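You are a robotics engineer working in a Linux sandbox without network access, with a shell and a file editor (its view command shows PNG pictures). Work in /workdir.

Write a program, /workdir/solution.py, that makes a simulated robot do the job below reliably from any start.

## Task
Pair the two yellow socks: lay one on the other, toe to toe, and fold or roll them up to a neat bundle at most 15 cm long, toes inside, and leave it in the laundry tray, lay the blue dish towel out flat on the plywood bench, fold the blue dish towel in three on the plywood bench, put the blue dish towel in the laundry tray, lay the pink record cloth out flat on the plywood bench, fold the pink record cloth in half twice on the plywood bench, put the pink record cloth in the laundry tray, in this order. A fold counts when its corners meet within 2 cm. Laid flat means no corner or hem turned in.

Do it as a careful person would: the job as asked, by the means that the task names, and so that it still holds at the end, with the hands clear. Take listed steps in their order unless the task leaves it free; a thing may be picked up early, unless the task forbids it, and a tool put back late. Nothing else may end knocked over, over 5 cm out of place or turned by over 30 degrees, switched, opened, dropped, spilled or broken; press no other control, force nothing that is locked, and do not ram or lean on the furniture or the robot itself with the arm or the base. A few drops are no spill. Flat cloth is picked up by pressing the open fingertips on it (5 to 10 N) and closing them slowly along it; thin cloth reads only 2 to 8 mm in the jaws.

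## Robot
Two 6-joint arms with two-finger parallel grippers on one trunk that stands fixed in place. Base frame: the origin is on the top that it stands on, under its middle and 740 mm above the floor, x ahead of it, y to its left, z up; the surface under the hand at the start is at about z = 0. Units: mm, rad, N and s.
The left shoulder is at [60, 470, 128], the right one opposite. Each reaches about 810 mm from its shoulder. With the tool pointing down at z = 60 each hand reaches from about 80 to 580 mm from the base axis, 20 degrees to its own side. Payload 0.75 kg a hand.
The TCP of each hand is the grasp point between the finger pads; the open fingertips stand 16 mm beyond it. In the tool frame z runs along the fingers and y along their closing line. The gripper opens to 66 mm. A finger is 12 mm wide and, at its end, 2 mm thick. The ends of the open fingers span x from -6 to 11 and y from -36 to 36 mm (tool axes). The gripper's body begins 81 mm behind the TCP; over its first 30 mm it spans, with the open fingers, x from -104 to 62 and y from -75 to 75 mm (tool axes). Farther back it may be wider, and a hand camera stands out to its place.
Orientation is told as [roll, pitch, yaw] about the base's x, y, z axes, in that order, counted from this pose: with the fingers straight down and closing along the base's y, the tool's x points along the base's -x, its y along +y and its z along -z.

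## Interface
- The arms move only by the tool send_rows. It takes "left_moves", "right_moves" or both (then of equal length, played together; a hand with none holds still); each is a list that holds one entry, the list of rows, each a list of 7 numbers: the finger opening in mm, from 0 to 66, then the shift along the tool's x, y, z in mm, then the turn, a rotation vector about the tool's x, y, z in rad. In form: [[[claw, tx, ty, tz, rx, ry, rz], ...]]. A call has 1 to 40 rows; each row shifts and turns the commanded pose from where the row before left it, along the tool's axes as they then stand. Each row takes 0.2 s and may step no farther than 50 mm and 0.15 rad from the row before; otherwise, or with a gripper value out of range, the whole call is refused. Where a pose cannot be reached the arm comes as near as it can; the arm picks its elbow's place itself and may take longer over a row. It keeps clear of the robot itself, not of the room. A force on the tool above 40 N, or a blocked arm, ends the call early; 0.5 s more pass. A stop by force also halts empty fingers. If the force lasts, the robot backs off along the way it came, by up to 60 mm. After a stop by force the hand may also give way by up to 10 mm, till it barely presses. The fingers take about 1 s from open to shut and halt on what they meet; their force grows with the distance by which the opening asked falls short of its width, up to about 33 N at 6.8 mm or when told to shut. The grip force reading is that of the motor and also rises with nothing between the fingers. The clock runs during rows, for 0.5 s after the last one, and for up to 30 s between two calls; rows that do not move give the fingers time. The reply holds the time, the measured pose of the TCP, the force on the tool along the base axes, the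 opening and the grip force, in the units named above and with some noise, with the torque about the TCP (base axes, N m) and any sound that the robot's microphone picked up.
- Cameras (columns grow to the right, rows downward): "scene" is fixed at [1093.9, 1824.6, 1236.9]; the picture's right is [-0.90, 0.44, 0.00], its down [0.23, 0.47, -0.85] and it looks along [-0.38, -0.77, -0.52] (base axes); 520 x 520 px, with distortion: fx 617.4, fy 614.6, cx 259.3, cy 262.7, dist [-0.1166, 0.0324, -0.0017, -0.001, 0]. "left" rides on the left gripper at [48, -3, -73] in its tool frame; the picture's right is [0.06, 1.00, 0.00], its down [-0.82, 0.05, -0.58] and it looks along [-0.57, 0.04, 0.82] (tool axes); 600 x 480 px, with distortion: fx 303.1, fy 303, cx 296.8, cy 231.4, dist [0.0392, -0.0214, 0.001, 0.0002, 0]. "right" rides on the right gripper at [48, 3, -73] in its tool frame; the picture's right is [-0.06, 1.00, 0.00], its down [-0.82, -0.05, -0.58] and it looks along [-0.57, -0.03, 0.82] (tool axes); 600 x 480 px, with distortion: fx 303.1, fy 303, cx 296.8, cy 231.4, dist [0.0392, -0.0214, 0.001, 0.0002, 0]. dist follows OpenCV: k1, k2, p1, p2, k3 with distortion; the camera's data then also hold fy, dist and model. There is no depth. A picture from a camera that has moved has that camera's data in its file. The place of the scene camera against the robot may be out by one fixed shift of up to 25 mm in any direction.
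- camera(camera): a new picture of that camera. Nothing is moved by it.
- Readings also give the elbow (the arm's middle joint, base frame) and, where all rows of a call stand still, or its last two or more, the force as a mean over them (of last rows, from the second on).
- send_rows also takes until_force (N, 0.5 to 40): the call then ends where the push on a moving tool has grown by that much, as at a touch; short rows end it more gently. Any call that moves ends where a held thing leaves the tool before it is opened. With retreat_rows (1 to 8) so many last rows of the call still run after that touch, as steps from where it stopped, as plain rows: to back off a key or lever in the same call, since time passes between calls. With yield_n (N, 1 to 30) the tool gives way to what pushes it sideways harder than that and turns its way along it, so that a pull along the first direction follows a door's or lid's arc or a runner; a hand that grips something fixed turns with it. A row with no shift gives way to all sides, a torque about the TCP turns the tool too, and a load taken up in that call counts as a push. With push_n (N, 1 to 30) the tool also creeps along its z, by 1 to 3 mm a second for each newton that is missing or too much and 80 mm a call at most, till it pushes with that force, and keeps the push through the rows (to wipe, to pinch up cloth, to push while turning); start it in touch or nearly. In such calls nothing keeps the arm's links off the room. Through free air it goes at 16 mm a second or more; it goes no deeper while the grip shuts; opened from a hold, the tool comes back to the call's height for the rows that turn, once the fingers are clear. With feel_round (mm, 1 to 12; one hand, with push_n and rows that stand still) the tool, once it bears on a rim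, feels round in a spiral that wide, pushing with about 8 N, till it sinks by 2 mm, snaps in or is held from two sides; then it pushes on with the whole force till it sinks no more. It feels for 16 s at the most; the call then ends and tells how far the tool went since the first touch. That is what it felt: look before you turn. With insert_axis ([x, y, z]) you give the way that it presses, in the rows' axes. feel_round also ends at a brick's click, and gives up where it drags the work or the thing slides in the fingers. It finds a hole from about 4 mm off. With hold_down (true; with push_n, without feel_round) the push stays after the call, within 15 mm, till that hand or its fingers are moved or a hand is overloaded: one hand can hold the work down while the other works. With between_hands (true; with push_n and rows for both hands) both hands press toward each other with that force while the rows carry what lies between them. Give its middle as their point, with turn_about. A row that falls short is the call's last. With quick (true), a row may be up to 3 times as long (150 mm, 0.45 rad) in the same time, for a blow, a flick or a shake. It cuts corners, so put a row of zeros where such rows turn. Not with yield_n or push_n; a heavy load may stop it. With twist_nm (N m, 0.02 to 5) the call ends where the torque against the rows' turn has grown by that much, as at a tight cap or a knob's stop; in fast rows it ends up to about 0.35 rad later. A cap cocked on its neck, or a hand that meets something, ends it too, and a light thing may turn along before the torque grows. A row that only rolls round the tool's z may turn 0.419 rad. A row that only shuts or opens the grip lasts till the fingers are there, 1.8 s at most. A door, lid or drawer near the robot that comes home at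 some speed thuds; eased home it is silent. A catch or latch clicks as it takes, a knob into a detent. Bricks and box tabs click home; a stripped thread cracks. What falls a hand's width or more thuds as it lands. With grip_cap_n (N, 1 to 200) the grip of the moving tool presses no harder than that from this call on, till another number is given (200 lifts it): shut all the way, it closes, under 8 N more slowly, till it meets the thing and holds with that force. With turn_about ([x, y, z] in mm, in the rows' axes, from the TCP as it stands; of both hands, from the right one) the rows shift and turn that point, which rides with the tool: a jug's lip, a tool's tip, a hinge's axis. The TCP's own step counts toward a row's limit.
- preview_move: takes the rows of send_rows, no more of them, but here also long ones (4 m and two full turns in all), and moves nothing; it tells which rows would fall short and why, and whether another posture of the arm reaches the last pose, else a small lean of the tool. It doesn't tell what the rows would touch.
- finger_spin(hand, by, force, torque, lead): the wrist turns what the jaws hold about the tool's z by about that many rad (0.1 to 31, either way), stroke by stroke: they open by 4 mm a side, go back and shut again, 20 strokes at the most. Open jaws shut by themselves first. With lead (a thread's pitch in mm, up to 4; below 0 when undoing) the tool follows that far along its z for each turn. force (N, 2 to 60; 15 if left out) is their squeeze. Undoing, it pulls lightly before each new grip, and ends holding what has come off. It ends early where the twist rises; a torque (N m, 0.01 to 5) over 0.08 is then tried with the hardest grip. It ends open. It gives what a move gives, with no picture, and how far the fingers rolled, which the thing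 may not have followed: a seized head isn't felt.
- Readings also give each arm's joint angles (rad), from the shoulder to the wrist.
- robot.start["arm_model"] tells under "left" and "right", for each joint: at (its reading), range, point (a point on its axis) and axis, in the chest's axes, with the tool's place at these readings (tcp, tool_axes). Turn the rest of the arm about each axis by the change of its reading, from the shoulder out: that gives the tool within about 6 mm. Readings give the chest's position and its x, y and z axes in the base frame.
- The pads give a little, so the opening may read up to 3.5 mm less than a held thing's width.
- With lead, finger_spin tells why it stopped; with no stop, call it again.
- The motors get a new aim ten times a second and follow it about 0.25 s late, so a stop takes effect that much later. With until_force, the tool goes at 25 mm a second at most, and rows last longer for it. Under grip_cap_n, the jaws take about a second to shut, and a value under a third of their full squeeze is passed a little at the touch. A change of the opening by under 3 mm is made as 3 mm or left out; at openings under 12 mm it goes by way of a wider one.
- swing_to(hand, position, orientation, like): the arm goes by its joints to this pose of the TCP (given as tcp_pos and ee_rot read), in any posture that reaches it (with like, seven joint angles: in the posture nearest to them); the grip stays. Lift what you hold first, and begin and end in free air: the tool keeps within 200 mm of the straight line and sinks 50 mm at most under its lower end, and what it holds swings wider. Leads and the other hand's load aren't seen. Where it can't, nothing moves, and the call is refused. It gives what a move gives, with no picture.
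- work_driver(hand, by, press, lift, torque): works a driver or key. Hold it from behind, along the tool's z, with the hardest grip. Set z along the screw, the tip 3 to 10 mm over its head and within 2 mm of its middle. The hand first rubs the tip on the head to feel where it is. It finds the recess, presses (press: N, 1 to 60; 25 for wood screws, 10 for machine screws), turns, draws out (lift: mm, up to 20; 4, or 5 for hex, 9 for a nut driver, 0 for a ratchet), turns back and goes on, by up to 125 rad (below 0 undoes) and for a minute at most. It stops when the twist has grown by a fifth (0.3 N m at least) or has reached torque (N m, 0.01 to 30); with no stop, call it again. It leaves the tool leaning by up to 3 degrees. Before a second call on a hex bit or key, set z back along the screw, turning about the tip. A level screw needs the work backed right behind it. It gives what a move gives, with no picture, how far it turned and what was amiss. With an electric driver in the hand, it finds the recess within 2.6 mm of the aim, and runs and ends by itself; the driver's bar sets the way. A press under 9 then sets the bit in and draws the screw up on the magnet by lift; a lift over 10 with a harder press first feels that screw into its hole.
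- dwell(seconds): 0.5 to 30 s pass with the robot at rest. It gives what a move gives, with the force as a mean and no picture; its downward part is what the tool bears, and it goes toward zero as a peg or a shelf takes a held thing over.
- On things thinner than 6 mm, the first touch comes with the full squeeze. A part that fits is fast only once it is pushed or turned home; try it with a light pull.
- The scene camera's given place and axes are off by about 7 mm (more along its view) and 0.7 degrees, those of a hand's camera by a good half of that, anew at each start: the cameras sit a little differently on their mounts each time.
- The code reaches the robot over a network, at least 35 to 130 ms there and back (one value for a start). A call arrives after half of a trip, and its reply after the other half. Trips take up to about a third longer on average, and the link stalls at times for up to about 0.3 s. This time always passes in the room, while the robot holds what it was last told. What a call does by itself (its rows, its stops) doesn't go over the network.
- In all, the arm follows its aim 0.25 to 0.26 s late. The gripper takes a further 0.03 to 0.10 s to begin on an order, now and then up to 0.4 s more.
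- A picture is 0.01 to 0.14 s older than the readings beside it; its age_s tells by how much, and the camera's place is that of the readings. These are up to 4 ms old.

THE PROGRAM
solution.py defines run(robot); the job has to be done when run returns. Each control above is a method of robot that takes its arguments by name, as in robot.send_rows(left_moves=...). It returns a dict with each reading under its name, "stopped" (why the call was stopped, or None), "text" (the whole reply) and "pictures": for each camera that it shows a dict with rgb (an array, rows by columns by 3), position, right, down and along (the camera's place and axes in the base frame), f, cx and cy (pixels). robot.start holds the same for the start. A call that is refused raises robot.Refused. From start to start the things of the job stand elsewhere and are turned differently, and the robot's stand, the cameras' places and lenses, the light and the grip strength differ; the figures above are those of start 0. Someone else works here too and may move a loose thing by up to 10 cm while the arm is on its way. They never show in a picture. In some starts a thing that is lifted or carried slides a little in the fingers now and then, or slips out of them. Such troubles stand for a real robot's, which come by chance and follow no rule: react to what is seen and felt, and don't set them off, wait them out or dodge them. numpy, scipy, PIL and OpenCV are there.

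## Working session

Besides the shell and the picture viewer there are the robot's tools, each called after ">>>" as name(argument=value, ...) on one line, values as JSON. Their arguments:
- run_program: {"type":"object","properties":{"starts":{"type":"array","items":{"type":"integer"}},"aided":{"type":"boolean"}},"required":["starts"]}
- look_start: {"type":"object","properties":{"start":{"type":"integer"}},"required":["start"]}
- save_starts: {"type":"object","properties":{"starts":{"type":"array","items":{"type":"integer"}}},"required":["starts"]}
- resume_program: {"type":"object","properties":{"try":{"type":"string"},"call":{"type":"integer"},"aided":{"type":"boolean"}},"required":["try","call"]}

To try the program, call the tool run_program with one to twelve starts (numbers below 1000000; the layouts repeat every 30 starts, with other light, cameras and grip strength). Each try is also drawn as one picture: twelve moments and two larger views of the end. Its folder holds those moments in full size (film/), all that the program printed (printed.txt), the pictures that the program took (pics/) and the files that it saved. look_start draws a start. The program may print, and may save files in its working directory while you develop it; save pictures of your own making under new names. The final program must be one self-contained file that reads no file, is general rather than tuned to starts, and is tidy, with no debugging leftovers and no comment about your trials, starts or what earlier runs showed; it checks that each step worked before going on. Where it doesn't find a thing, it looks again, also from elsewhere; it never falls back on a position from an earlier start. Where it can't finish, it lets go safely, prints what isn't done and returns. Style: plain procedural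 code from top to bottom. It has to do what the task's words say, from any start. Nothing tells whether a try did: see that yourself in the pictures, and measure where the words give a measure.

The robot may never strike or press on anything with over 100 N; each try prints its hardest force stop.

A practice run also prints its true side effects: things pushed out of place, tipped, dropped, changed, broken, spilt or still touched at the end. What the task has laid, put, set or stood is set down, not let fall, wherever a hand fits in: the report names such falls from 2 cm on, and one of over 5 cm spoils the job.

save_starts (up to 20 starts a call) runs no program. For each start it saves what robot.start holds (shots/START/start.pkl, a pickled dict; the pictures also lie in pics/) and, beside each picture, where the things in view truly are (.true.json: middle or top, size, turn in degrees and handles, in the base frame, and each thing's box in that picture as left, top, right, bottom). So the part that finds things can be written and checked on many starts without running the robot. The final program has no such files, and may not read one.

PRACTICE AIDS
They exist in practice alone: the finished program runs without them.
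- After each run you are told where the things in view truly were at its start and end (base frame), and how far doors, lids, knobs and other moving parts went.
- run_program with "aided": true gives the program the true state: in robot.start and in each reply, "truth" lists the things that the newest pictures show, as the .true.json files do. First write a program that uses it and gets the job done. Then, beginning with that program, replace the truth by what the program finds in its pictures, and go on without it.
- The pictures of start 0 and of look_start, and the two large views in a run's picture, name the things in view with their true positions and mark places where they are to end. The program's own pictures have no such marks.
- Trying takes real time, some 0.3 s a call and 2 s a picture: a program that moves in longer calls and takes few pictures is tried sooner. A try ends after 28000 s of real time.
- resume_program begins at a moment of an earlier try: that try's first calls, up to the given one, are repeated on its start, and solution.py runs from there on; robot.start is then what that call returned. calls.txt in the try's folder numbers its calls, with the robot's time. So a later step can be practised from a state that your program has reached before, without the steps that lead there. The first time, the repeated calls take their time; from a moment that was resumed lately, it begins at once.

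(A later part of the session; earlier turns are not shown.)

```bash
cd /workdir; cat dev/d_see.py dev/c_hand.py
```

```text
# ---------------------------------------------------------------- seeing things on the bench

CELL = 2.0
ORIGIN = vec(-40, -600)
GRID = np.stack(np.meshgrid(np.arange(410) * CELL + ORIGIN[0], np.arange(650) * CELL + ORIGIN[1], indexing='ij'), -1)


def cell_of(xy):
    index = np.round((np.asarray(xy)[..., :2] - ORIGIN) / CELL).astype(int)
    return np.clip(index[..., 0], 0, GRID.shape[0] - 1), np.clip(index[..., 1], 0, GRID.shape[1] - 1)


def warped(pic, height):
    """A picture as seen from above on a level plane, and how well each cell is seen."""
    u, v = project(pic, np.dstack([GRID, np.full(GRID.shape[:2], height)]))
    rgb = cv2.remap(cv2.GaussianBlur(pic['rgb'].astype(np.float32), (0, 0), 0.7), u, v, cv2.INTER_LINEAR) + 2
    room = cv2.distanceTransform(np.pad(S['free'][pic['hand']][1:-1, 1:-1], 1), cv2.DIST_L2, 3)
    place = camera_pose(pic)[0]
    far = ((GRID - place[:2]) ** 2).sum(-1) + (place[2] - height) ** 2
    return rgb, np.minimum(cv2.remap(room, u, v, cv2.INTER_LINEAR) / 25, 1) ** 2 * (300 * place[2] / far) ** 4


def learn_wood(pics):
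    """The tint of the bench in each camera; all colours are judged against it."""
    S['wood'] = {}
    middle = (np.abs(GRID - [350, -50]) < [200, 280]).all(-1)
    for hand in HANDS:
        views = [warped(p, 0) for p in pics if p['hand'] == hand]
        rgb = np.concatenate([view[middle & (weight > 0)] for view, weight in views])
        S['wood'][hand] = np.median(np.log(rgb[:, ::2] / rgb[:, 1:2]), 0)


def likeness(rgb, hand, colour):
    """Above zero where the colour is seen."""
    red, blue = np.moveaxis(np.log(rgb[..., ::2] / rgb[..., 1:2]) - S['wood'][hand], -1, 0)
    if colour == 'yellow':
        score = np.minimum(-blue - 0.23, 0.45 - np.abs(red - 0.1))
    elif colour == 'blue':
        score = np.minimum(-red - 0.15, blue - 0.39)
    elif colour == 'pink':
        score = np.minimum(red + 0.6 * blue - 0.28, np.minimum(red, blue - 0.05))
    else:
        wood = np.r_[rgb[..., 1][(np.abs(red) < 0.06) & (np.abs(blue) < 0.08) & (rgb[..., 1] > 40)], 130]
        bright = np.log(rgb[..., 1] / np.median(wood))
        score = np.minimum(np.minimum(0.17 - np.abs(blue - 0.3), 0.16 - np.abs(red + 0.16)), bright + 0.2)
    return np.clip(score, -0.15, 0.15)


def top_view(pics, colour, height):
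    """Where on the bench the pictures show a colour, and where they show anything."""
    for pic in pics:
        if (colour, height) not in pic:
            rgb, weight = warped(pic, height)
            seen = weight > 0
            rgb, score = rgb[seen], np.zeros_like(weight)
            score[seen] = likeness(rgb, pic['hand'], colour)
            bright = rgb.max(-1)
            weight[seen] *= (bright > 62) | ((bright > 28) & (score[seen] > 0.1))
            pic[colour, height] = weight * score, weight
    total, sure = np.sum([pic[colour, height] for pic in pics], 0)
    known = sure > 1e-5
    score = cv2.GaussianBlur(np.where(known, total / (sure + 1e-12), -0.05), (0, 0), 0.8)
    return ndimage.binary_fill_holes(ndimage.binary_opening(score > 0, iterations=1)), known


def shape_of(mask, known):
    """The outline of a patch, counterclockwise with a point every 2 mm, and which of it is truly seen."""
    line = max(cv2.findContours(mask.astype(np.uint8), cv2.RETR_EXTERNAL, cv2.CHAIN_APPROX_NONE)[0], key=len)[:, 0, ::-1]
    line = ndimage.gaussian_filter1d(line * CELL + ORIGIN, 1.0, axis=0, mode='wrap')
    if cross(line, np.roll(line, -1, 0)).sum() < 0:
        line = line[::-1]
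    closed = np.vstack([line, line[:1]])
    run = np.r_[0, np.cumsum(np.linalg.norm(np.diff(closed, axis=0), axis=1))]
    line = np.stack([np.interp(np.arange(0, run[-1], 2.0), run, closed[:, k]) for k in (0, 1)], 1)
    hidden = ndimage.binary_dilation(ndimage.binary_opening(~known & ~mask, iterations=2), iterations=4)
    return dict(mask=mask, known=known, line=line, seen=~hidden[cell_of(line)],
                area=mask.sum() * CELL ** 2, centre=GRID[mask].mean(0))


def patches(pics, colour, height=2.0, least=1500):
    """The patches of a colour on the bench, the largest first."""
    mask, known = top_view(pics, colour, height)
    labels, count = ndimage.label(mask)
    sizes = np.bincount(labels.ravel(), minlength=count + 1)[1:] * CELL ** 2
    return [dict(shape_of(labels == k + 1, known), colour=colour, height=height, all=mask)
            for k in np.argsort(-sizes) if sizes[k] >= least]


def line_through(points):
    """The middle and direction (first point toward last) of a line fit, and the largest miss."""
    middle = points.mean(0)
    way = np.linalg.svd(points - middle, full_matrices=False)[2][0]
    way = way * np.sign(way @ (points[-1] - points[0]))
    return middle, way, float(np.abs(cross(points - middle, way)).max())


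def corners_of(shape):
    """The points where an outline turns sharply; the lower its flaw, the more one is like a cloth's corner."""
    line, count = shape['line'], len(shape['line'])
    before, after = line - np.roll(line, 12, 0), np.roll(line, -12, 0) - line
    turn = np.arctan2(cross(before, after), (before * after).sum(1))
    found = []
    for i in np.nonzero((turn > 0.7) & (turn == ndimage.maximum_filter1d(turn, 25, mode='wrap')))[0]:
        if not shape['seen'][(i + np.arange(-6, 7)) % count].all():
            continue
        (a, back, rough_a), (b, ahead, rough_b) = (line_through(line[(i + s * np.arange(4, 21)) % count]) for s in (-1, 1))
        angle = np.arctan2(cross(ahead, back), ahead @ back) % (2 * np.pi)
        meet = a + back * cross(b - a, ahead) / cross(back, ahead) if 0.3 < angle < 2.8 else line[i]
        blunt = np.linalg.norm(line - meet, axis=1).min()
        found.append(dict(at=meet if blunt < 7 else line[i], index=i, hems=(ahead, back), inward=unit(ahead + back), angle=angle,
                          flaw=abs(angle - np.pi / 2) / 0.25 + max(blunt - 3, 0) / 3 + (rough_a + rough_b) / 4))
    return found


def axis_of(shape, way):
    """Of the four directions along the smallest rectangle round an outline, the nearest to `way`."""
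    slant = np.radians(cv2.minAreaRect(shape['line'].astype(np.float32))[2])
    return heading(angle_of(way) + wrap(4 * (slant - angle_of(way))) / 4)


def box_of(shape, way):
    """A four-sided fit to an outline: box[i, j] is the corner at end i along `way` and on side j across it."""
    line, ahead = shape['line'], axis_of(shape, way)
    local = line @ np.c_[ahead, across(ahead)]
    low, high = local.min(0), local.max(0)
    local = (2 * local - low - high) / (high - low)
    sides = {}
    for axis in (0, 1):
        for end in (0, 1):
            on_side = (np.abs(local[:, 1 - axis]) < 0.72) & (local[:, axis] * (2 * end - 1) > 0)
            fit = cv2.fitLine(line[on_side].astype(np.float32), cv2.DIST_L1, 0, 0.01, 0.01).ravel().astype(float)
            sides[axis, end] = fit[2:], fit[:2]
    box = np.zeros((2, 2, 2))
    for i, j in np.ndindex(2, 2):
        (a, u), (b, v) = sides[0, i], sides[1, j]
        box[i, j] = a + u * cross(b - a, v) / cross(u, v)
    return box


def sides_of(box):
    """The two lengths and the two widths of a box."""
    return np.linalg.norm(box[1] - box[0], axis=1), np.linalg.norm(box[:, 1] - box[:, 0], axis=1)


def drift(shape, pic, at):
    """How far a picture shows the outline near a place from where it was; None if it is not there any more."""
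    mask, known = top_view([pic], shape['colour'], shape['height'])
    i, j = cell_of(at)
    new, old = (np.pad((2.0 * m - 1) * k, size)[i:i + 2 * size + 1, j:j + 2 * size + 1].astype(np.float32)
                for m, k, size in ((mask, known, 35), (shape['all'], 1, 48)))
    shifts = np.stack(np.mgrid[13:-14:-1, 13:-14:-1], -1) * CELL
    fit = cv2.matchTemplate(old, new, cv2.TM_CCORR) / max(np.abs(new).sum(), 1) - 1e-4 * (shifts ** 2).sum(-1)
    best = shifts[np.unravel_index(fit.argmax(), fit.shape)]
    log('    drift', pic['hand'], best, round(float(fit.max()), 2))  #DEV
    return best if fit.max() > 0.75 and norm(best) < 22 else None

# ---------------------------------------------------------------- going places and looking

SURVEY = [(0.15, -0.15, 1.45, 0, 1.85, 0.15), (0.2, -0.5, 2.0, 0, 1.2, -0.3), (0.7, 0.1, 1.5, 0, 1.55, 0.6),
          (0.5, 0.1, 0.9, 0, 2.1, -0.8), (0.85, 0.15, 0.65, 0, 2.05, 0), (0.6, 0.35, 0.9, 0, 1.9, 0.9),
          (0.6, 0.12, 0.92, 0.7, 1.87, 0.98)]
FAST = 480


def other(hand):
    return HANDS[1 - HANDS.index(hand)]


def posture(hand, q):
    """The pose for joint angles of the right arm, mirrored for the left."""
    return pose_of(hand, *forward(hand, np.array(q) * ([-1, 1, 1, -1, 1, -1] if hand == 'left' else 1)))


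def stance(hand, xy, yaw, lean=(0, 0), facing=None):
    """A pose on the bench, in reach, with the closing line level and as nearly square to `yaw` as can be.

    Of the two ways round it takes the one nearer to `facing`, and of `lean` the part that keeps the line level.
    """
    out = bearing(hand, xy)
    spare = 18 * heading(out)
    for share in np.linspace(1, 0, 11):
        ahead = out + share * wrap(2 * (yaw - out)) / 2
        way, behind = heading(ahead), out + wrap(ahead + np.pi - out)
        turn = behind if facing is not None and np.cos(ahead - facing) < 0 and abs(behind - out) < 2.6 else ahead
        found = within_reach(hand, pose(xy + spare, 0, turn, way * (way @ lean)), way, 1 - 0.25 * share - way @ lean)
        if found is not None:
            return shifted(found, -spare)
    raise GiveUp('the %s hand cannot reach %s' % (hand, np.round(xy)))


def rest(hand):
    return pose((270, SIDE[hand] * 440), 260, -SIDE[hand] * 0.3)


def travel(goals):
    """Takes empty hands up and over to their poses; a hand that has none goes to rest if it is in the way."""
    goals = dict(goals)
    for hand in HANDS:
        if hand not in goals and norm(S['aim'][hand][:2] - goals[other(hand)][:2]) < 420:
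            goals[hand] = rest(hand)
    for attempt in range(4):
        up = {h: raised(S['aim'][h], 110) for h in goals if S['aim'][h][2] < 100}
        legs = [{**up, 'speed': 350}] if up else []
        if attempt > 1:
            legs.append({h: rest(h) for h in HANDS})
        if move(*legs, {**goals, 'grip': {h: OPEN for h in goals}, 'speed': FAST}, {'rows': 1}):
            return
    raise GiveUp('a hand was stopped on its way')


def look(goals):
    travel(goals)
    pics = [snap(h) for h in goals]
    keep('look', pics)  #DEV
    return pics


def survey():
    """Pictures of the whole bench, from poses that differ enough to calibrate on."""
    pics = []
    for q in SURVEY:
        travel({h: posture(h, q) for h in HANDS})
        pics += [snap(h) for h in HANDS]
    return pics


def overview(y=0.0):
    """Pictures of a strip of the bench, 40 cm wide and from front to back."""
    return look({h: pose((370, y + SIDE[h] * 215), 340, -SIDE[h] * np.pi / 2, (0.08, -SIDE[h] * 0.17)) for h in HANDS})


def look_at(*places, far=320):
    """Pictures of places from above, each by the nearer hand."""
    pics, goals = [], {}
    for xy in places:
        hand = min(HANDS, key=lambda h: distance(h, xy))
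        out = bearing(hand, xy)
        xy = S['shoulder'][hand][:2] + np.clip(distance(hand, xy), 260, 800) * heading(out)
        for lean in np.arange(0, 1.3, 0.05):
            goal = pose(xy - (35 + far * np.sin(lean)) * heading(out), far * np.cos(lean), out, lean * heading(out))
            goal[0] = max(goal[0], 170)
            if motor_angles(hand, goal) is not None:
                break
        if hand in goals or any(norm(goal[:2] - p[:2]) < 300 for p in goals.values()):
            pics, goals = pics + look(goals), {}
        goals[hand] = goal
    return pics + look(goals)


def find(colour, pics, height=2.0, most=1):
    """The largest patches of a colour; takes more pictures till they are found and seen all round."""
    for attempt in range(6):
        found = patches(pics, colour, height)[:most]
        if not found:
            pics = survey()
            continue
        hidden = [(s['line'][~s['seen']], s['centre']) for s in found if (~s['seen']).sum() > 8]
        if not hidden or attempt > 3:
            keep('find', pics)  #DEV
            return found
        points, centre = hidden[0]
        first = points[np.random.default_rng(attempt).integers(len(points))]
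        place = points[np.linalg.norm(points - first, axis=1) < 120].mean(0)
        pics = pics + look_at(place + 40 * unit(place - centre))
    raise GiveUp('nothing %s is to be seen' % colour)


# ---------------------------------------------------------------- pinching, carrying and letting go

def holds(hand):
    return S['grip'][hand] == 0 and S['last'][hand + '_opening'] > 0.4


def press(targets, above):
    """Sets the fingertips down on their places with a light force."""
    move({**{h: raised(p, above + S['floor'][h]) for h, p in targets.items()}, 'speed': 300})
    aims = {h: shifted(p, (p - where(h))[:2] - 3 * heading(bearing(h, p))) for h, p in targets.items()}
    depth = {h: S['floor'][h] - 6 + targets[h][2] for h in targets}
    for attempt in range(6):
        move({**{h: raised(aims[h], depth[h]) for h in targets}, 'speed': 100}, {'rows': 1})
        light = [h for h in targets if S['last'][h + '_contact_force'][2] < 7]
        if not light:
            break
        for h in light:
            depth[h] -= 4
    for h in targets:
        S['floor'][h] = float(np.clip(where(h)[2] - targets[h][2], -10, 8))


def pinch(targets, inward, opening, top):
    """Sets one finger of each hand on its target and sweeps the cloth up against it with the other."""
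    sweep = {h: opening / 2 * across(heading(p[3])) * np.sign(across(heading(p[3])) @ inward[h]) for h, p in targets.items()}
    starts = {h: shifted(p, -sweep[h]) for h, p in targets.items()}
    move({**{h: raised(p, top + 60) for h, p in starts.items()}, 'grip': {h: opening for h in targets}, 'speed': FAST})
    press(starts, top + 16)
    info = {h: f"err={(where(h) - starts[h])[:2].round(0)} z={where(h)[2]:.0f} F={S['last'][h + '_contact_force'][2]}" for h in targets}  #DEV
    t = S['last']['time_s']  #DEV
    if not TUNE['sweep']: sweep = {h: 0 * v for h, v in sweep.items()}; targets = starts  #DEV
    if TUNE['peek'] > 1: peek('press', list(targets)[:1])  #DEV
    shut = {h: shifted(S['aim'][h], sweep[h]) for h in targets}
    lifted = {h: raised(p, p[2] + S['floor'][h] + 30) for h, p in targets.items()}
    closed = {h: 0 for h in targets}
    if not move({**shut, 'grip': closed, 'rows': 6}, {'rows': 2}, {**lifted, 'speed': 60}, {'rows': 1}):
        move({'grip': closed}, {**lifted, 'speed': 60})
    log('RES pinch', opening, f"dt={S['last']['time_s'] - t:.1f}", {h: info[h] + f' -> {state(h)} off={(where(h) - targets[h])[:2].round(0)}' for h in targets})  #DEV
    if TUNE['peek'] > 1: peek('pinched', list(targets)[:1])  #DEV
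    return all(holds(h) for h in targets)


def stroke(pins, outward):
    """Pins cloth with one finger of each hand and opens the other outward over it, which lays a curled hem down."""
    pins = {h: p + np.r_[0, 0, 0, 0, TUNE['stilt'] * outward[h]] for h, p in pins.items()}
    move({**{h: raised(p, p[2] + 45) for h, p in pins.items()}, 'grip': {h: 4 for h in pins}, 'speed': 200})
    press(pins, 22)
    peek('pin', list(pins)[:1])  #DEV
    ends = {h: shifted(S['aim'][h], 31 * outward[h]) for h in pins}
    move({**ends, 'grip': {h: OPEN for h in pins}, 'rows': 7}, {'rows': 1})
    peek('stroke', list(pins)[:1])  #DEV
    move({**{h: raised(p, pins[h][2] + 50) for h, p in ends.items()}, 'speed': 150})
    peek('up', list(pins)[:1])  #DEV


def lean_for(gap):
    """How far two hands lean toward each other, so that their bodies stay clear at this distance."""
    return float(np.clip(0.18 + (215 - gap) / 190, 0.18, 0.7))


def facing_for(grips, turn):
    """Which way two hands should face, so that they can go on to turn together by so much."""
    return {h: angle_of(heading(bearing(h, at)) + heading(-SIDE[h] - turn)) for h, (at, inward) in grips.items()}


def take(shape, grips, opening=52, top=0, floor=0, facing=None, tilt=0.0):
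    """Looks closely once more and pinches a thing; returns whether every hand has it.

    A grip is the place for the fingertips and the way from the thing's edge to it. Two hands lean toward
    each other. A tilt brings the outer finger down to the bench while the inner one stands on a pile.
    """
    targets = {}
    for hand, (at, inward) in grips.items():
        span = grips.get(other(hand), grips[hand])[0] - at
        lean = lean_for(norm(span)) * unit(span)
        targets[hand] = raised(stance(hand, at, angle_of(inward) + np.pi / 2, lean, facing and facing[hand]), floor)
        targets[hand][4:] += tilt * inward
    pics = look({h: raised(p, 150 + top) for h, p in targets.items()})
    drifts = {pic['hand']: drift(shape, pic, grips[pic['hand']][0]) for pic in pics}
    S['doubted'] = not S['doubted'] and any(d is None for d in drifts.values())
    if S['doubted']:
        return False
    targets = {h: shifted(p, vec(0, 0) if drifts[h] is None else drifts[h]) for h, p in targets.items()}
    if pinch(targets, {h: grips[h][1] for h in grips}, opening, top):
        return True
    put_down(grips)
    return False


def carry(*legs):
    """Moves with cloth in the hands; returns False as soon as a hand has lost it or cannot go on."""
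    hands = [h for h in HANDS if any(h in leg for leg in legs)]
    for attempt in range(4):
        if not all(holds(h) for h in hands):
            break
        if move(*legs):
            return all(holds(h) for h in hands)
        gaps = [sum(norm(leg[h][:3] - S['aim'][h][:3]) for h in hands if h in leg) or np.inf for leg in legs]
        legs = legs[int(np.argmin(gaps)):]
    return False


def let_go(hands, wipe=None, opening=26):
    """Opens the fingers and draws them off, first along the bench by `wipe` to lay the held end down."""
    ends = {h: shifted(S['aim'][h], vec(0, 0) if wipe is None else wipe) for h in hands}
    legs = [{'grip': {h: opening for h in hands}}]
    if wipe is not None and norm(wipe) > 0:
        legs.append({**ends, 'speed': 120})
    legs.append({**{h: raised(ends[h], ends[h][2] + 70) for h in hands}, 'speed': 200})
    for attempt in range(3):
        if move(*legs):
            break


def put_down(hands):
    """Lowers whatever the hands still hold where they are, and lets go."""
    low = {h: raised(S['aim'][h], min(S['aim'][h][2], 45)) for h in hands if holds(h)}
    if low:
        move({**low, 'speed': 150})
    let_go(hands, opening=50)


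def set_down(goals):
    """Brings held cloth the last bit down to its place, making up for the sag of the arms."""
    miss = {h: np.r_[(where(h) - S['aim'][h])[:3], 0, 0, 0] for h in goals}
    return carry({**{h: raised(p, p[2] + S['floor'][h]) - miss[h] for h, p in goals.items()}, 'speed': 100})


def hoist(goals):
    """The legs that take held cloth to the poses, rising first; two hands keep their distance while they turn."""
    legs = []
    for share, rise in ((0.1, 0.45), (0.35, 0.85), (0.68, 1), (1, 1)):
        leg = {h: S['aim'][h] + vec(share, share, rise, share, share, share) * (p - S['aim'][h]) for h, p in goals.items()}
        if len(leg) == 2:
            before, span, after = ((poses['left'] - poses['right'])[:2] for poses in (S['aim'], leg, goals))
            short = (1 - share) * norm(before) + share * norm(after) - norm(span)
            leg = {h: shifted(p, SIDE[h] * short / 2 * unit(span)) for h, p in leg.items()}
        legs.append({**leg, 'speed': 330})
    return legs


def spread(places, run, hang, wipe=0, opening=26):
    """Lets held cloth hang, then lays it out by sinking along `run` to the places, and lets go."""
    def stage(share, z):
        return {h: raised(shifted(p, (share - 1) * run), p[2] + z) for h, p in places.items()}
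    done = carry(*hoist(stage(0, hang + 35)), {'rows': 2}, stage(0.24, 0.93 * hang), stage(0.57, 0.6 * hang),
                 stage(1 - 35 / norm(run), min(48, 0.4 * hang)), stage(1 - 10 / norm(run), 18)) and set_down(places)
    if done:
        let_go(places, wipe * unit(run), opening)
    else:
        put_down(places)
    return done


def flip(places, wipe=0, opening=26):
    """Folds the held edge over to the places, along a path on which the cloth hangs without pulling."""
    starts = dict(S['aim'])
    travel_by = np.mean([(places[h] - starts[h])[:2] for h in places], 0)
    half = norm(travel_by) / 2
    legs = [{**{h: raised(starts[h] + share * (p - starts[h]), p[2] + 18 + rise * half) for h, p in places.items()}, 'speed': 170}
            for share, rise in ((0.12, 0.25), (0.36, 0.64), (0.5, 0.7), (0.66, 0.58), (0.95, 0.05))]
    done = carry(*legs) and set_down(places)
    log('RES flip', {h: (where(h) - p)[:3].round(0) for h, p in places.items()})  #DEV
    if done:
        let_go(places, wipe * unit(travel_by), opening)
    else:
        put_down(places)
    return done
```

```bash
cd /workdir; cat dev/e_cloth.py dev/f_sock.py
```

```text
# ---------------------------------------------------------------- the tray

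TRAY_SIZE, TRAY_FLOOR, TRAY_RIM = vec(350, 320), 4.0, 35.0


def find_tray(pics):
    """Notes the tray's middle and its axes: `out` runs away from the robot, `side` to the left."""
    for attempt in range(3):
        boxes = [box_of(shape, vec(1, 0)) for shape in patches(pics, 'white', TRAY_RIM, 70000)]
        box = next((b for b in boxes if np.abs(np.mean(sides_of(b), 1) - TRAY_SIZE).max() < 25), None)
        if box is not None:
            break
        log('RES tray doubt', [sides_of(b) for b in boxes])  #DEV
        pics = survey() + look_at(*(vec(x, 440) for x in (340, 540)))
    else:
        raise GiveUp('the laundry tray is not to be seen')
    out = unit((box[1] - box[0]).sum(0) + across((box[:, 0] - box[:, 1]).sum(0)))
    S['tray'] = dict(centre=box.mean((0, 1)), out=out, side=across(out), edge=box[:, 0, 1].min())
    log('RES tray', S['tray'], sides_of(box), truth('laundry')['centre'], truth('laundry')['yaw'])  #DEV


def in_tray(out, side):
    return S['tray']['centre'] + out * S['tray']['out'] + side * S['tray']['side']


def tray_pictures():
    return look_at(in_tray(110, 0), in_tray(-110, 0), far=360)


# ---------------------------------------------------------------- laying a cloth out flat

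TOWEL = dict(name='blue dish towel', colour='blue', width=275.0, length=400.0, lane=10.0)
RECORD_CLOTH = dict(name='pink record cloth', colour='pink', width=250.0, length=250.0, lane=60.0)
DEPTH, INSET = 35.0, 14.0
TRAILS = {'right': (vec(190, 140), vec(0.6, -0.8)), 'left': (vec(450, 200), vec(-0.55, -0.83))}


def tip_grip(shape, tip, depth=DEPTH + 3):
    body = GRID[shape['mask']]
    inward = unit(body[np.linalg.norm(body - tip, axis=1) < 55].mean(0) - tip)
    return tip + depth * inward, inward


def hem_grip(shape, end, along, inward):
    """A grip on a hem as near to its end as the cloth lies under the finger."""
    for inset in INSET + np.arange(0, 31, 10):
        at = end + inset * along + DEPTH * inward
        if shape['mask'][cell_of(at - 6 * along)]:
            return at, inward
    return tip_grip(shape, end)


def effort(hand, grip):
    """How awkward a grip is for a hand: nought in easy reach, infinite out of reach."""
    at, inward = grip
    try:
        p = stance(hand, at, angle_of(inward) + np.pi / 2)
    except GiveUp:
        return np.inf
    cramped = max(0, 240 - distance(hand, at)) / 30 + max(0, 150 - at[0]) / 15
    return norm(p[4:]) + 5 * abs(heading(p[3]) @ inward) + cramped


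def best_tip(shape, hands, shun):
    """The hand and the grip for the tip that juts out most, and lies far from the places to shun."""
    far = np.linalg.norm(shape['line'] - shape['centre'], axis=1)
    corners, options = corners_of(shape), []
    for i in np.nonzero(far == ndimage.maximum_filter1d(far, 31, mode='wrap'))[0]:
        grip = tip_grip(shape, shape['line'][i])
        flaw = min([c['flaw'] for c in corners if norm(c['at'] - shape['line'][i]) < 15] + [8])
        gain = far[i] / 30 - flaw / 4 + min([norm(grip[0] - p) for p in shun], default=0) / 60
        options += [(effort(hand, grip) + 4 * rank - gain, hand, grip) for rank, hand in enumerate(hands)]
    cost, hand, grip = min(options, key=lambda option: option[0])
    if cost == np.inf:
        raise GiveUp('the %s thing lies out of reach' % shape['colour'])
    return hand, grip


def trail(cloth, shape, shun):
    """Lifts a cloth by a tip and draws it over the bench, which brings its corners out."""
    hand, grip = best_tip(shape, ('right', 'left'), shun)
    log('RES trail', hand, grip)  #DEV
    if not take(shape, {hand: grip}, 56, top=30):
        return False
    start, way = TRAILS[hand]
    hang = np.hypot(cloth['width'], cloth['length']) - DEPTH - 20
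    run = way * min(hang + 110, 540 if hand == 'right' else 420)
    return spread({hand: raised(stance(hand, start + run, angle_of(way) + np.pi / 2), 8)}, run, hang)


def straight_run(shape, corner, step):
    """The far end of the straight piece of outline that starts at a corner."""
    line = shape['line']
    path = line[(corner['index'] + step * np.arange(3, min(220, len(line) // 2))) % len(line)] - corner['at']
    end = 10
    while end + 1 < len(path) and np.abs(cross(path[:end], unit(path[end + 1]))).max() < 6:
        end += 1
    return corner['at'] + path[end - 2]


def holds_on(cloth, shape):
    """The ways to hold a cloth in two places: the cost, the grips, how far it will hang, and whether by a whole hem."""
    width, length = cloth['width'], cloth['length']
    corners, options = corners_of(shape), []
    for corner in corners:
        if abs(corner['angle'] - np.pi / 2) > 0.5:
            continue
        for step, hem in zip((1, -1), corner['hems']):
            run_end = straight_run(shape, corner, step)
            ends = [(run_end, 2.5)] + [(c['at'], 0.3 * min(c['flaw'], 5)) for c in corners if unit(c['at'] - corner['at']) @ hem > 0.975]
            for end, cost in ends:
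                span, along = norm(end - corner['at']), unit(end - corner['at'])
                held, hanging = (width, length) if span < width + 25 else (length, width)
                gapped = norm(run_end - corner['at']) < 0.75 * span
                if not (0.8 * held if gapped else 150) < span < held + 25:
                    continue
                cost += 0.5 * corner['flaw'] + abs(held - span) / 40 + gapped + (held > width)
                inward = step * across(along)
                grips = hem_grip(shape, corner['at'], along, inward), hem_grip(shape, end, -along, inward)
                options.append((cost, grips, np.hypot(hanging, held - span) - DEPTH, span > held - 35))
    tip = shape['line'][np.linalg.norm(shape['line'] - shape['centre'], axis=1).argmax()]
    spans = np.linalg.norm(shape['line'] - tip, axis=1)
    if length > width and spans.max() > 0.75 * np.hypot(width, length):
        grips = tip_grip(shape, tip), tip_grip(shape, shape['line'][spans.argmax()])
        options.append((6.0, grips, width * length / spans.max() - 10, False))
    return options


def best_hold(cloth, shape, shun):
    """The most promising two-handed hold, or None."""
    best, least = None, 8.0
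    for cost, pair, hang, whole in sorted(holds_on(cloth, shape), key=lambda option: option[0]):
        cost += 0.7 * sum(norm(at - p) < 70 for at, inward in pair for p in shun)
        for left, right in (pair, pair[::-1]):
            turn = wrap(np.pi / 2 - angle_of(left[0] - right[0]))
            if cost < least and abs(turn) < 1.75:
                total = cost + 0.4 * abs(turn) + effort('left', left) + effort('right', right)
                if total < least:
                    best, least = ({'left': left, 'right': right}, turn, hang, whole), total
    log('RES hold', round(least, 1), best)  #DEV
    return best


def lay(cloth, shape, grips, turn, hang, whole):
    """Lifts a cloth with both hands and lays it out away from the robot."""
    if not take(shape, grips, facing=facing_for(grips, turn)):
        return False
    gap = norm((S['aim']['left'] - S['aim']['right'])[:2]) + 3
    run = min(hang + (35 if whole else 110), 390)
    y = min(cloth['lane'], S['tray']['edge'] - 60 - gap / 2)
    places = {}
    for hand in HANDS:
        yaw = np.clip(S['aim'][hand][3] + turn + SIDE[hand], -2.1, 2.1) - SIDE[hand]
        places[hand] = pose((150 + run, y + SIDE[hand] * gap / 2), 7, yaw, (0, -SIDE[hand] * lean_for(gap)))
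    return spread(places, vec(run, 0), hang, TUNE['wipe'], TUNE['open'])


def lies_flat(cloth, shape):
    """Whether a cloth shows its full size and all four corners, with its length away from the robot."""
    if shape['area'] < 0.9 * cloth['width'] * cloth['length']:
        return False
    box = box_of(shape, vec(1, 0))
    lengths, widths = sides_of(box)
    blunt = max(np.linalg.norm(shape['line'] - corner, axis=1).min() for corner in box.reshape(4, 2))
    log('RES flat?', lengths, widths, round(blunt, 1), round(shape['area'] / cloth['width'] / cloth['length'], 3))  #DEV
    return (blunt < 10 and lengths.min() > cloth['length'] - 15 and widths.min() > cloth['width'] - 12
            and shape['area'] > 0.955 * cloth['width'] * cloth['length'] and unit(box[1, 0] - box[0, 0])[0] > 0.94)


def flatten(cloth, shape):
    """Lifts and lays a cloth again and again, each time by its best corners, till it lies flat."""
    shun, widest, in_vain = [], 0.0, 0
    for attempt in range(30):
        note(f"flatten {attempt} share {shape['area'] / cloth['width'] / cloth['length']:.2f}", cloth['colour'])  #DEV
        if lies_flat(cloth, shape):
            return shape
        share = shape['area'] / (cloth['width'] * cloth['length'])
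        in_vain, widest = (0 if share > min(widest + 0.04, 0.85) else in_vain + 1), max(widest, share)
        hold = best_hold(cloth, shape, shun) if in_vain < 3 else None
        if hold is None:
            widest = 0.0
        done = lay(cloth, shape, *hold) if hold else trail(cloth, shape, shun)
        shun = [S['aim'][h][:2] for h in HANDS if done and S['aim'][h][2] < 150]
        shape = find(cloth['colour'], overview(cloth['lane'] if hold else -110))[0]
    raise GiveUp('the %s does not lie flat' % cloth['name'])


# ---------------------------------------------------------------- folding a cloth and putting it away

def fold(shape, way, share, hands=HANDS):
    """Folds one end of a cloth along `way`, so that its corners land at that share of its length."""
    box = box_of(shape, way)
    grips, strokes = {}, {}
    for hand in hands:
        edges = box.mean(1) if len(hands) == 1 else box[:, np.argmax(SIDE[hand] * box[0, :, 1])]
        inward = unit(edges[1] - edges[0])
        grips[hand] = edges[0] + INSET * unit(box[0].mean(0) - edges[0]) + DEPTH * inward, inward
        strokes[hand] = share * (edges[1] - edges[0]) - 2 * DEPTH * inward
    log('RES fold', box.reshape(4, 2).round(0).tolist(), strokes)  #DEV
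    if not take(shape, grips, facing=facing_for(grips, 0) if len(hands) == 2 else None):
        return False
    places = {h: raised(shifted(S['aim'][h], strokes[h]), 10) - np.r_[0, 0, 0, 0, TUNE['tilt'] * way] for h in hands}
    return flip(places, TUNE['wipe'], TUNE['open'])


def folded(cloth, way, share, hands=HANDS, shape=None):
    done = fold(shape, way, share, hands)
    shape = find(cloth['colour'], overview(cloth['lane']), 5.0)[0]
    judge(f'folded {done}', shape)  #DEV
    return shape


def end_grip(shape, way, depth):
    """A grip in the middle of the end from which `way` leads into a folded thing, and the length behind it."""
    inward, body = axis_of(shape, way), GRID[shape['mask']]
    along = body @ inward
    middle = body[along < along.min() + 2 * depth].mean(0)
    along = along[np.abs(cross(body - middle, inward)) < 12]
    return (middle + (along.min() + depth - middle @ inward) * inward, inward), np.ptp(along) - depth


def put_in_tray(shape, out, drag):
    """Takes a folded cloth by its left end and lays it in the tray, from the near rim on."""
    grip, behind = end_grip(shape, vec(0, -1), DEPTH + 3)
    if not take(shape, {'left': grip}, 56, top=10):
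        return False
    side = S['tray']['side']
    yaw = S['aim']['left'][3] + wrap(angle_of(-side) - angle_of(grip[1]))
    rim = in_tray(out, -TRAY_SIZE[1] / 2)
    place = pose(rim + (behind + 26) * side, TRAY_FLOOR + 10, yaw)
    if not drag:
        place = shifted(place, 12 * side)
        return carry(*hoist({'left': pose(rim + 20 * side, behind + 85, yaw)})) and spread({'left': place}, (behind + 18) * side, behind, TUNE['wipe'], 30)
    done = carry({'left': pose(rim - 50 * side, 62, yaw), 'speed': 150}, {'left': pose(rim + 30 * side, 62, yaw), 'speed': 150},
                 {'left': raised(shifted(place, -15 * side), 32), 'speed': 150}) and set_down({'left': place})
    if done:
        let_go(['left'], TUNE['wipe'] * side * 0.6, 30)
    else:
        put_down(['left'])
    return done


def push_aside(shape):
    """Draws a heap out of the way, to the right."""
    grip = shape['centre'] - vec(0, 5), vec(0, 1)
    if take(shape, {'right': grip}, 60, top=50):
        goal = vec(np.clip(grip[0][0], 250, 320), grip[0][1] - shape['line'][:, 1].max() - 320)
        carry({'right': pose(goal, 25, S['aim']['right'][3])})
        let_go(['right'], opening=60)


# ---------------------------------------------------------------- the socks

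SOCK_DEPTH, SOCK_HEIGHT, SOCK_LANE = 40.0, 5.0, 175.0


def find_socks(pics):
    """The socks, the larger patch first; two that just touch are told apart."""
    found = find('yellow', pics, SOCK_HEIGHT, 2)
    whole = found[0]
    room = ndimage.distance_transform_edt(whole['mask']) * CELL
    for waist in range(6, 30, 4) if len(found) == 1 and whole['area'] > 35000 else ():
        labels, count = ndimage.label(room > waist)
        cores = 1 + np.argsort(-np.bincount(labels.ravel())[1:])[:2]
        if count > 1 and (labels == cores[1]).sum() > 60:
            first, second = (ndimage.distance_transform_edt(labels != k) for k in cores)
            return [{**whole, **shape_of(whole['mask'] & part, whole['known'])} for part in (first <= second, first > second)]
    return found


def ends_of(shape):
    """By hand, the end of a long thing on its side and the way from there into the thing; None for a heap."""
    line, body = shape['line'], GRID[shape['mask']]
    tips = [shape['centre']]
    for turn in range(3):
        tips.append(line[np.linalg.norm(line - tips[-1], axis=1).argmax()])
    if norm(tips[-1] - tips[-2]) < 200:
        return None
    ends = []
    for tip in sorted(tips[-2:], key=lambda p: -p[1]):
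        near = body[np.linalg.norm(body - tip, axis=1) < 140]
        inward = unit(near.mean(0) - tip)
        for turn in range(3):
            along = near @ inward - (near @ inward).min()
            first, second = (near[np.abs(along - depth) < 18].mean(0) for depth in (36, 80))
            inward = unit(second - first)
        ends.append((first - (first @ inward - (near @ inward).min()) * inward, inward))
    return dict(zip(HANDS, ends))


def chord_of(ends):
    return norm(ends['left'][0] - ends['right'][0]) if ends else 0.0


def bend_of(shape, ends):
    """The middle of a flat sock at its heel, and the way in which the heel juts out."""
    normal = across(unit(ends['left'][0] - ends['right'][0]))
    off = (shape['line'] - ends['left'][0]) @ normal
    heel = np.abs(off).argmax()
    bulge = normal * np.sign(off[heel])
    return shape['line'][off * np.sign(off[heel]) > abs(off[heel]) - 6].mean(0) - 40 * bulge, bulge


def sock_grip(end):
    return end[0] + SOCK_DEPTH * end[1], end[1]


def toe_hand(shape, ends):
    t = min(D['truth']['yellow sock'], key=lambda t: norm(xy(t['centre']) - shape['centre']))  #DEV
    look({h: raised(stance(h, sock_grip(ends[h])[0], angle_of(ends[h][1]) + np.pi / 2), 150) for h in HANDS})  #DEV
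    return min(HANDS, key=lambda h: norm(ends[h][0] - xy(t['own_corners'][0])))  #DEV


def move_sock(shape, goals, bulge, z):
    """Lifts a sock by both ends and lays them on the goals, its middle trailing toward the heel."""
    ends = ends_of(shape)
    over = np.pi * np.sign(bulge[0]) * (bend_of(shape, ends)[1] @ bulge < 0)
    turns = {h: wrap(angle_of(goals[h][1]) - angle_of(ends[h][1])) - SIDE[h] * over for h in HANDS}
    facing = {h: -SIDE[h] * np.pi / 2 - turns[h] / 2 for h in HANDS} if over else None
    if not take(shape, {h: sock_grip(ends[h]) for h in HANDS}, 58, top=15, facing=facing):
        return False
    places = {}
    for hand in HANDS:
        yaw = S['aim'][hand][3] + turns[hand]
        places[hand] = raised(stance(hand, sock_grip(goals[hand])[0], yaw, facing=yaw), z)

    def stage(off, height):
        return {h: raised(shifted(p, off * bulge), z + height) for h, p in places.items()}
    done = (carry(*hoist(stage(TUNE['heel'], 140)), {'rows': 2}, {**stage(0.85 * TUNE['heel'], 100), 'speed': 150}, {**stage(0.5 * TUNE['heel'], 55), 'speed': 150},
                  {**stage(8, 16), 'speed': 150}) and set_down(places))
    if done:
        let_go(HANDS, opening=34)
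    else:
        put_down(HANDS)
    return done


def trail_sock(shape, lane):
    """Draws a sock out along a lane by its right end, which so becomes its left end."""
    ends = ends_of(shape)
    grip = sock_grip(ends['right']) if ends else best_tip(shape, ['left'], [])[1]
    if take(shape, {'left': grip}, 60, top=25):
        spread({'left': raised(stance('left', vec(lane, 262), 0), 8)}, vec(0, 410), 320, opening=34)


def sock_pictures():
    return overview(70)


def pair_socks(pics):
    base, second = find_socks(pics)
    ends = ends_of(base)
    bend, bulge = bend_of(base, ends)
    toe = toe_hand(base, ends)
    middle = (ends['left'][0] + ends['right'][0]) / 2
    turn = wrap(np.pi / 2 - angle_of(ends['left'][0] - ends['right'][0]))
    goal = vec(365 - 40 * np.sign(bulge[0]), -5 + 35 * SIDE[toe])
    note(f'base {ends} {bend} {bulge} {toe} area {base["area"]}', 'sock')  #DEV
    if norm(goal - middle) > 45:
        move_sock(base, {h: (goal + turned(at - middle, turn), turned(inward, turn)) for h, (at, inward) in ends.items()}, turned(bulge, turn), 8)
        pics = sock_pictures()
    for attempt in range(8):
        second, base = sorted(find_socks(pics), key=lambda s: s['centre'][0])
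        ends = ends_of(second)
        note(f'second chord {chord_of(ends):.0f} area {second["area"]} {base["area"]}', 'sock')  #DEV
        if chord_of(ends) > 300 and toe_hand(second, ends) == toe:
            break
        trail_sock(second, SOCK_LANE)
        pics = sock_pictures()
    goals = ends_of(base)
    bend, bulge = bend_of(base, goals)
    move_sock(second, goals, bulge, 14)
    pair = find('yellow', overview(), 8.0)[0]
    note(f'paired area {pair["area"]} goals {goals}', 'sock')  #DEV
    ends = ends_of(pair)
    grip = ends[toe][0] + 46 * ends[toe][1], ends[toe][1]
    leg = unit(ends[other(toe)][0] - bend)
    if take(pair, {toe: grip}, 64, top=15):
        yaw = S['aim'][toe][3] + wrap(angle_of(leg) - angle_of(grip[1]))
        flip({toe: raised(stance(toe, ends[other(toe)][0] - (46 + 40) * leg, yaw, facing=yaw), 24)}, TUNE['wipe'], 40)
    strip = find('yellow', overview(), 14.0)[0]
    judge('foot folded', strip)  #DEV
    find_tray(tray_pictures())
    grip, behind = end_grip(strip, leg, 48)
    out = S['tray']['out']
    if TUNE['bench']:  #DEV
        if take(strip, {'left': grip}, 66, top=25):  #DEV
            flip({'left': raised(shifted(S['aim']['left'], (behind - 48 - 12) * grip[1]), 40)}, TUNE['wipe'], 50)  #DEV
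        strip = find('yellow', overview(), 25.0)[0]; judge('bench bundle', strip)  #DEV
        grip, behind = end_grip(strip, leg, 52)  #DEV
    if take(strip, {'left': grip}, 66, top=45):
        yaw = S['aim']['left'][3] + wrap(angle_of(out) - angle_of(grip[1]))
        carry(*hoist({'left': pose(in_tray(145, 85), behind + 90, yaw)}))
        spread({'left': pose(in_tray(125 - behind, 85), TRAY_FLOOR + 16, yaw)}, -(behind + 20) * out, behind, TUNE['wipe'], 46)
    strip = find('yellow', look_at(in_tray(40, 85)), 18.0)[0]
    judge('in tray', strip)  #DEV
    if TUNE['bench']: return  #DEV
    grip, behind = end_grip(strip, out, 48)
    if take(strip, {'left': grip}, 66, top=25, floor=TRAY_FLOOR):
        flip({'left': raised(shifted(S['aim']['left'], (behind - 48 - 12) * grip[1]), 44)}, TUNE['wipe'], 50)
    judge('bundle', find('yellow', look_at(in_tray(80, 85)), 30.0)[0])  #DEV
```

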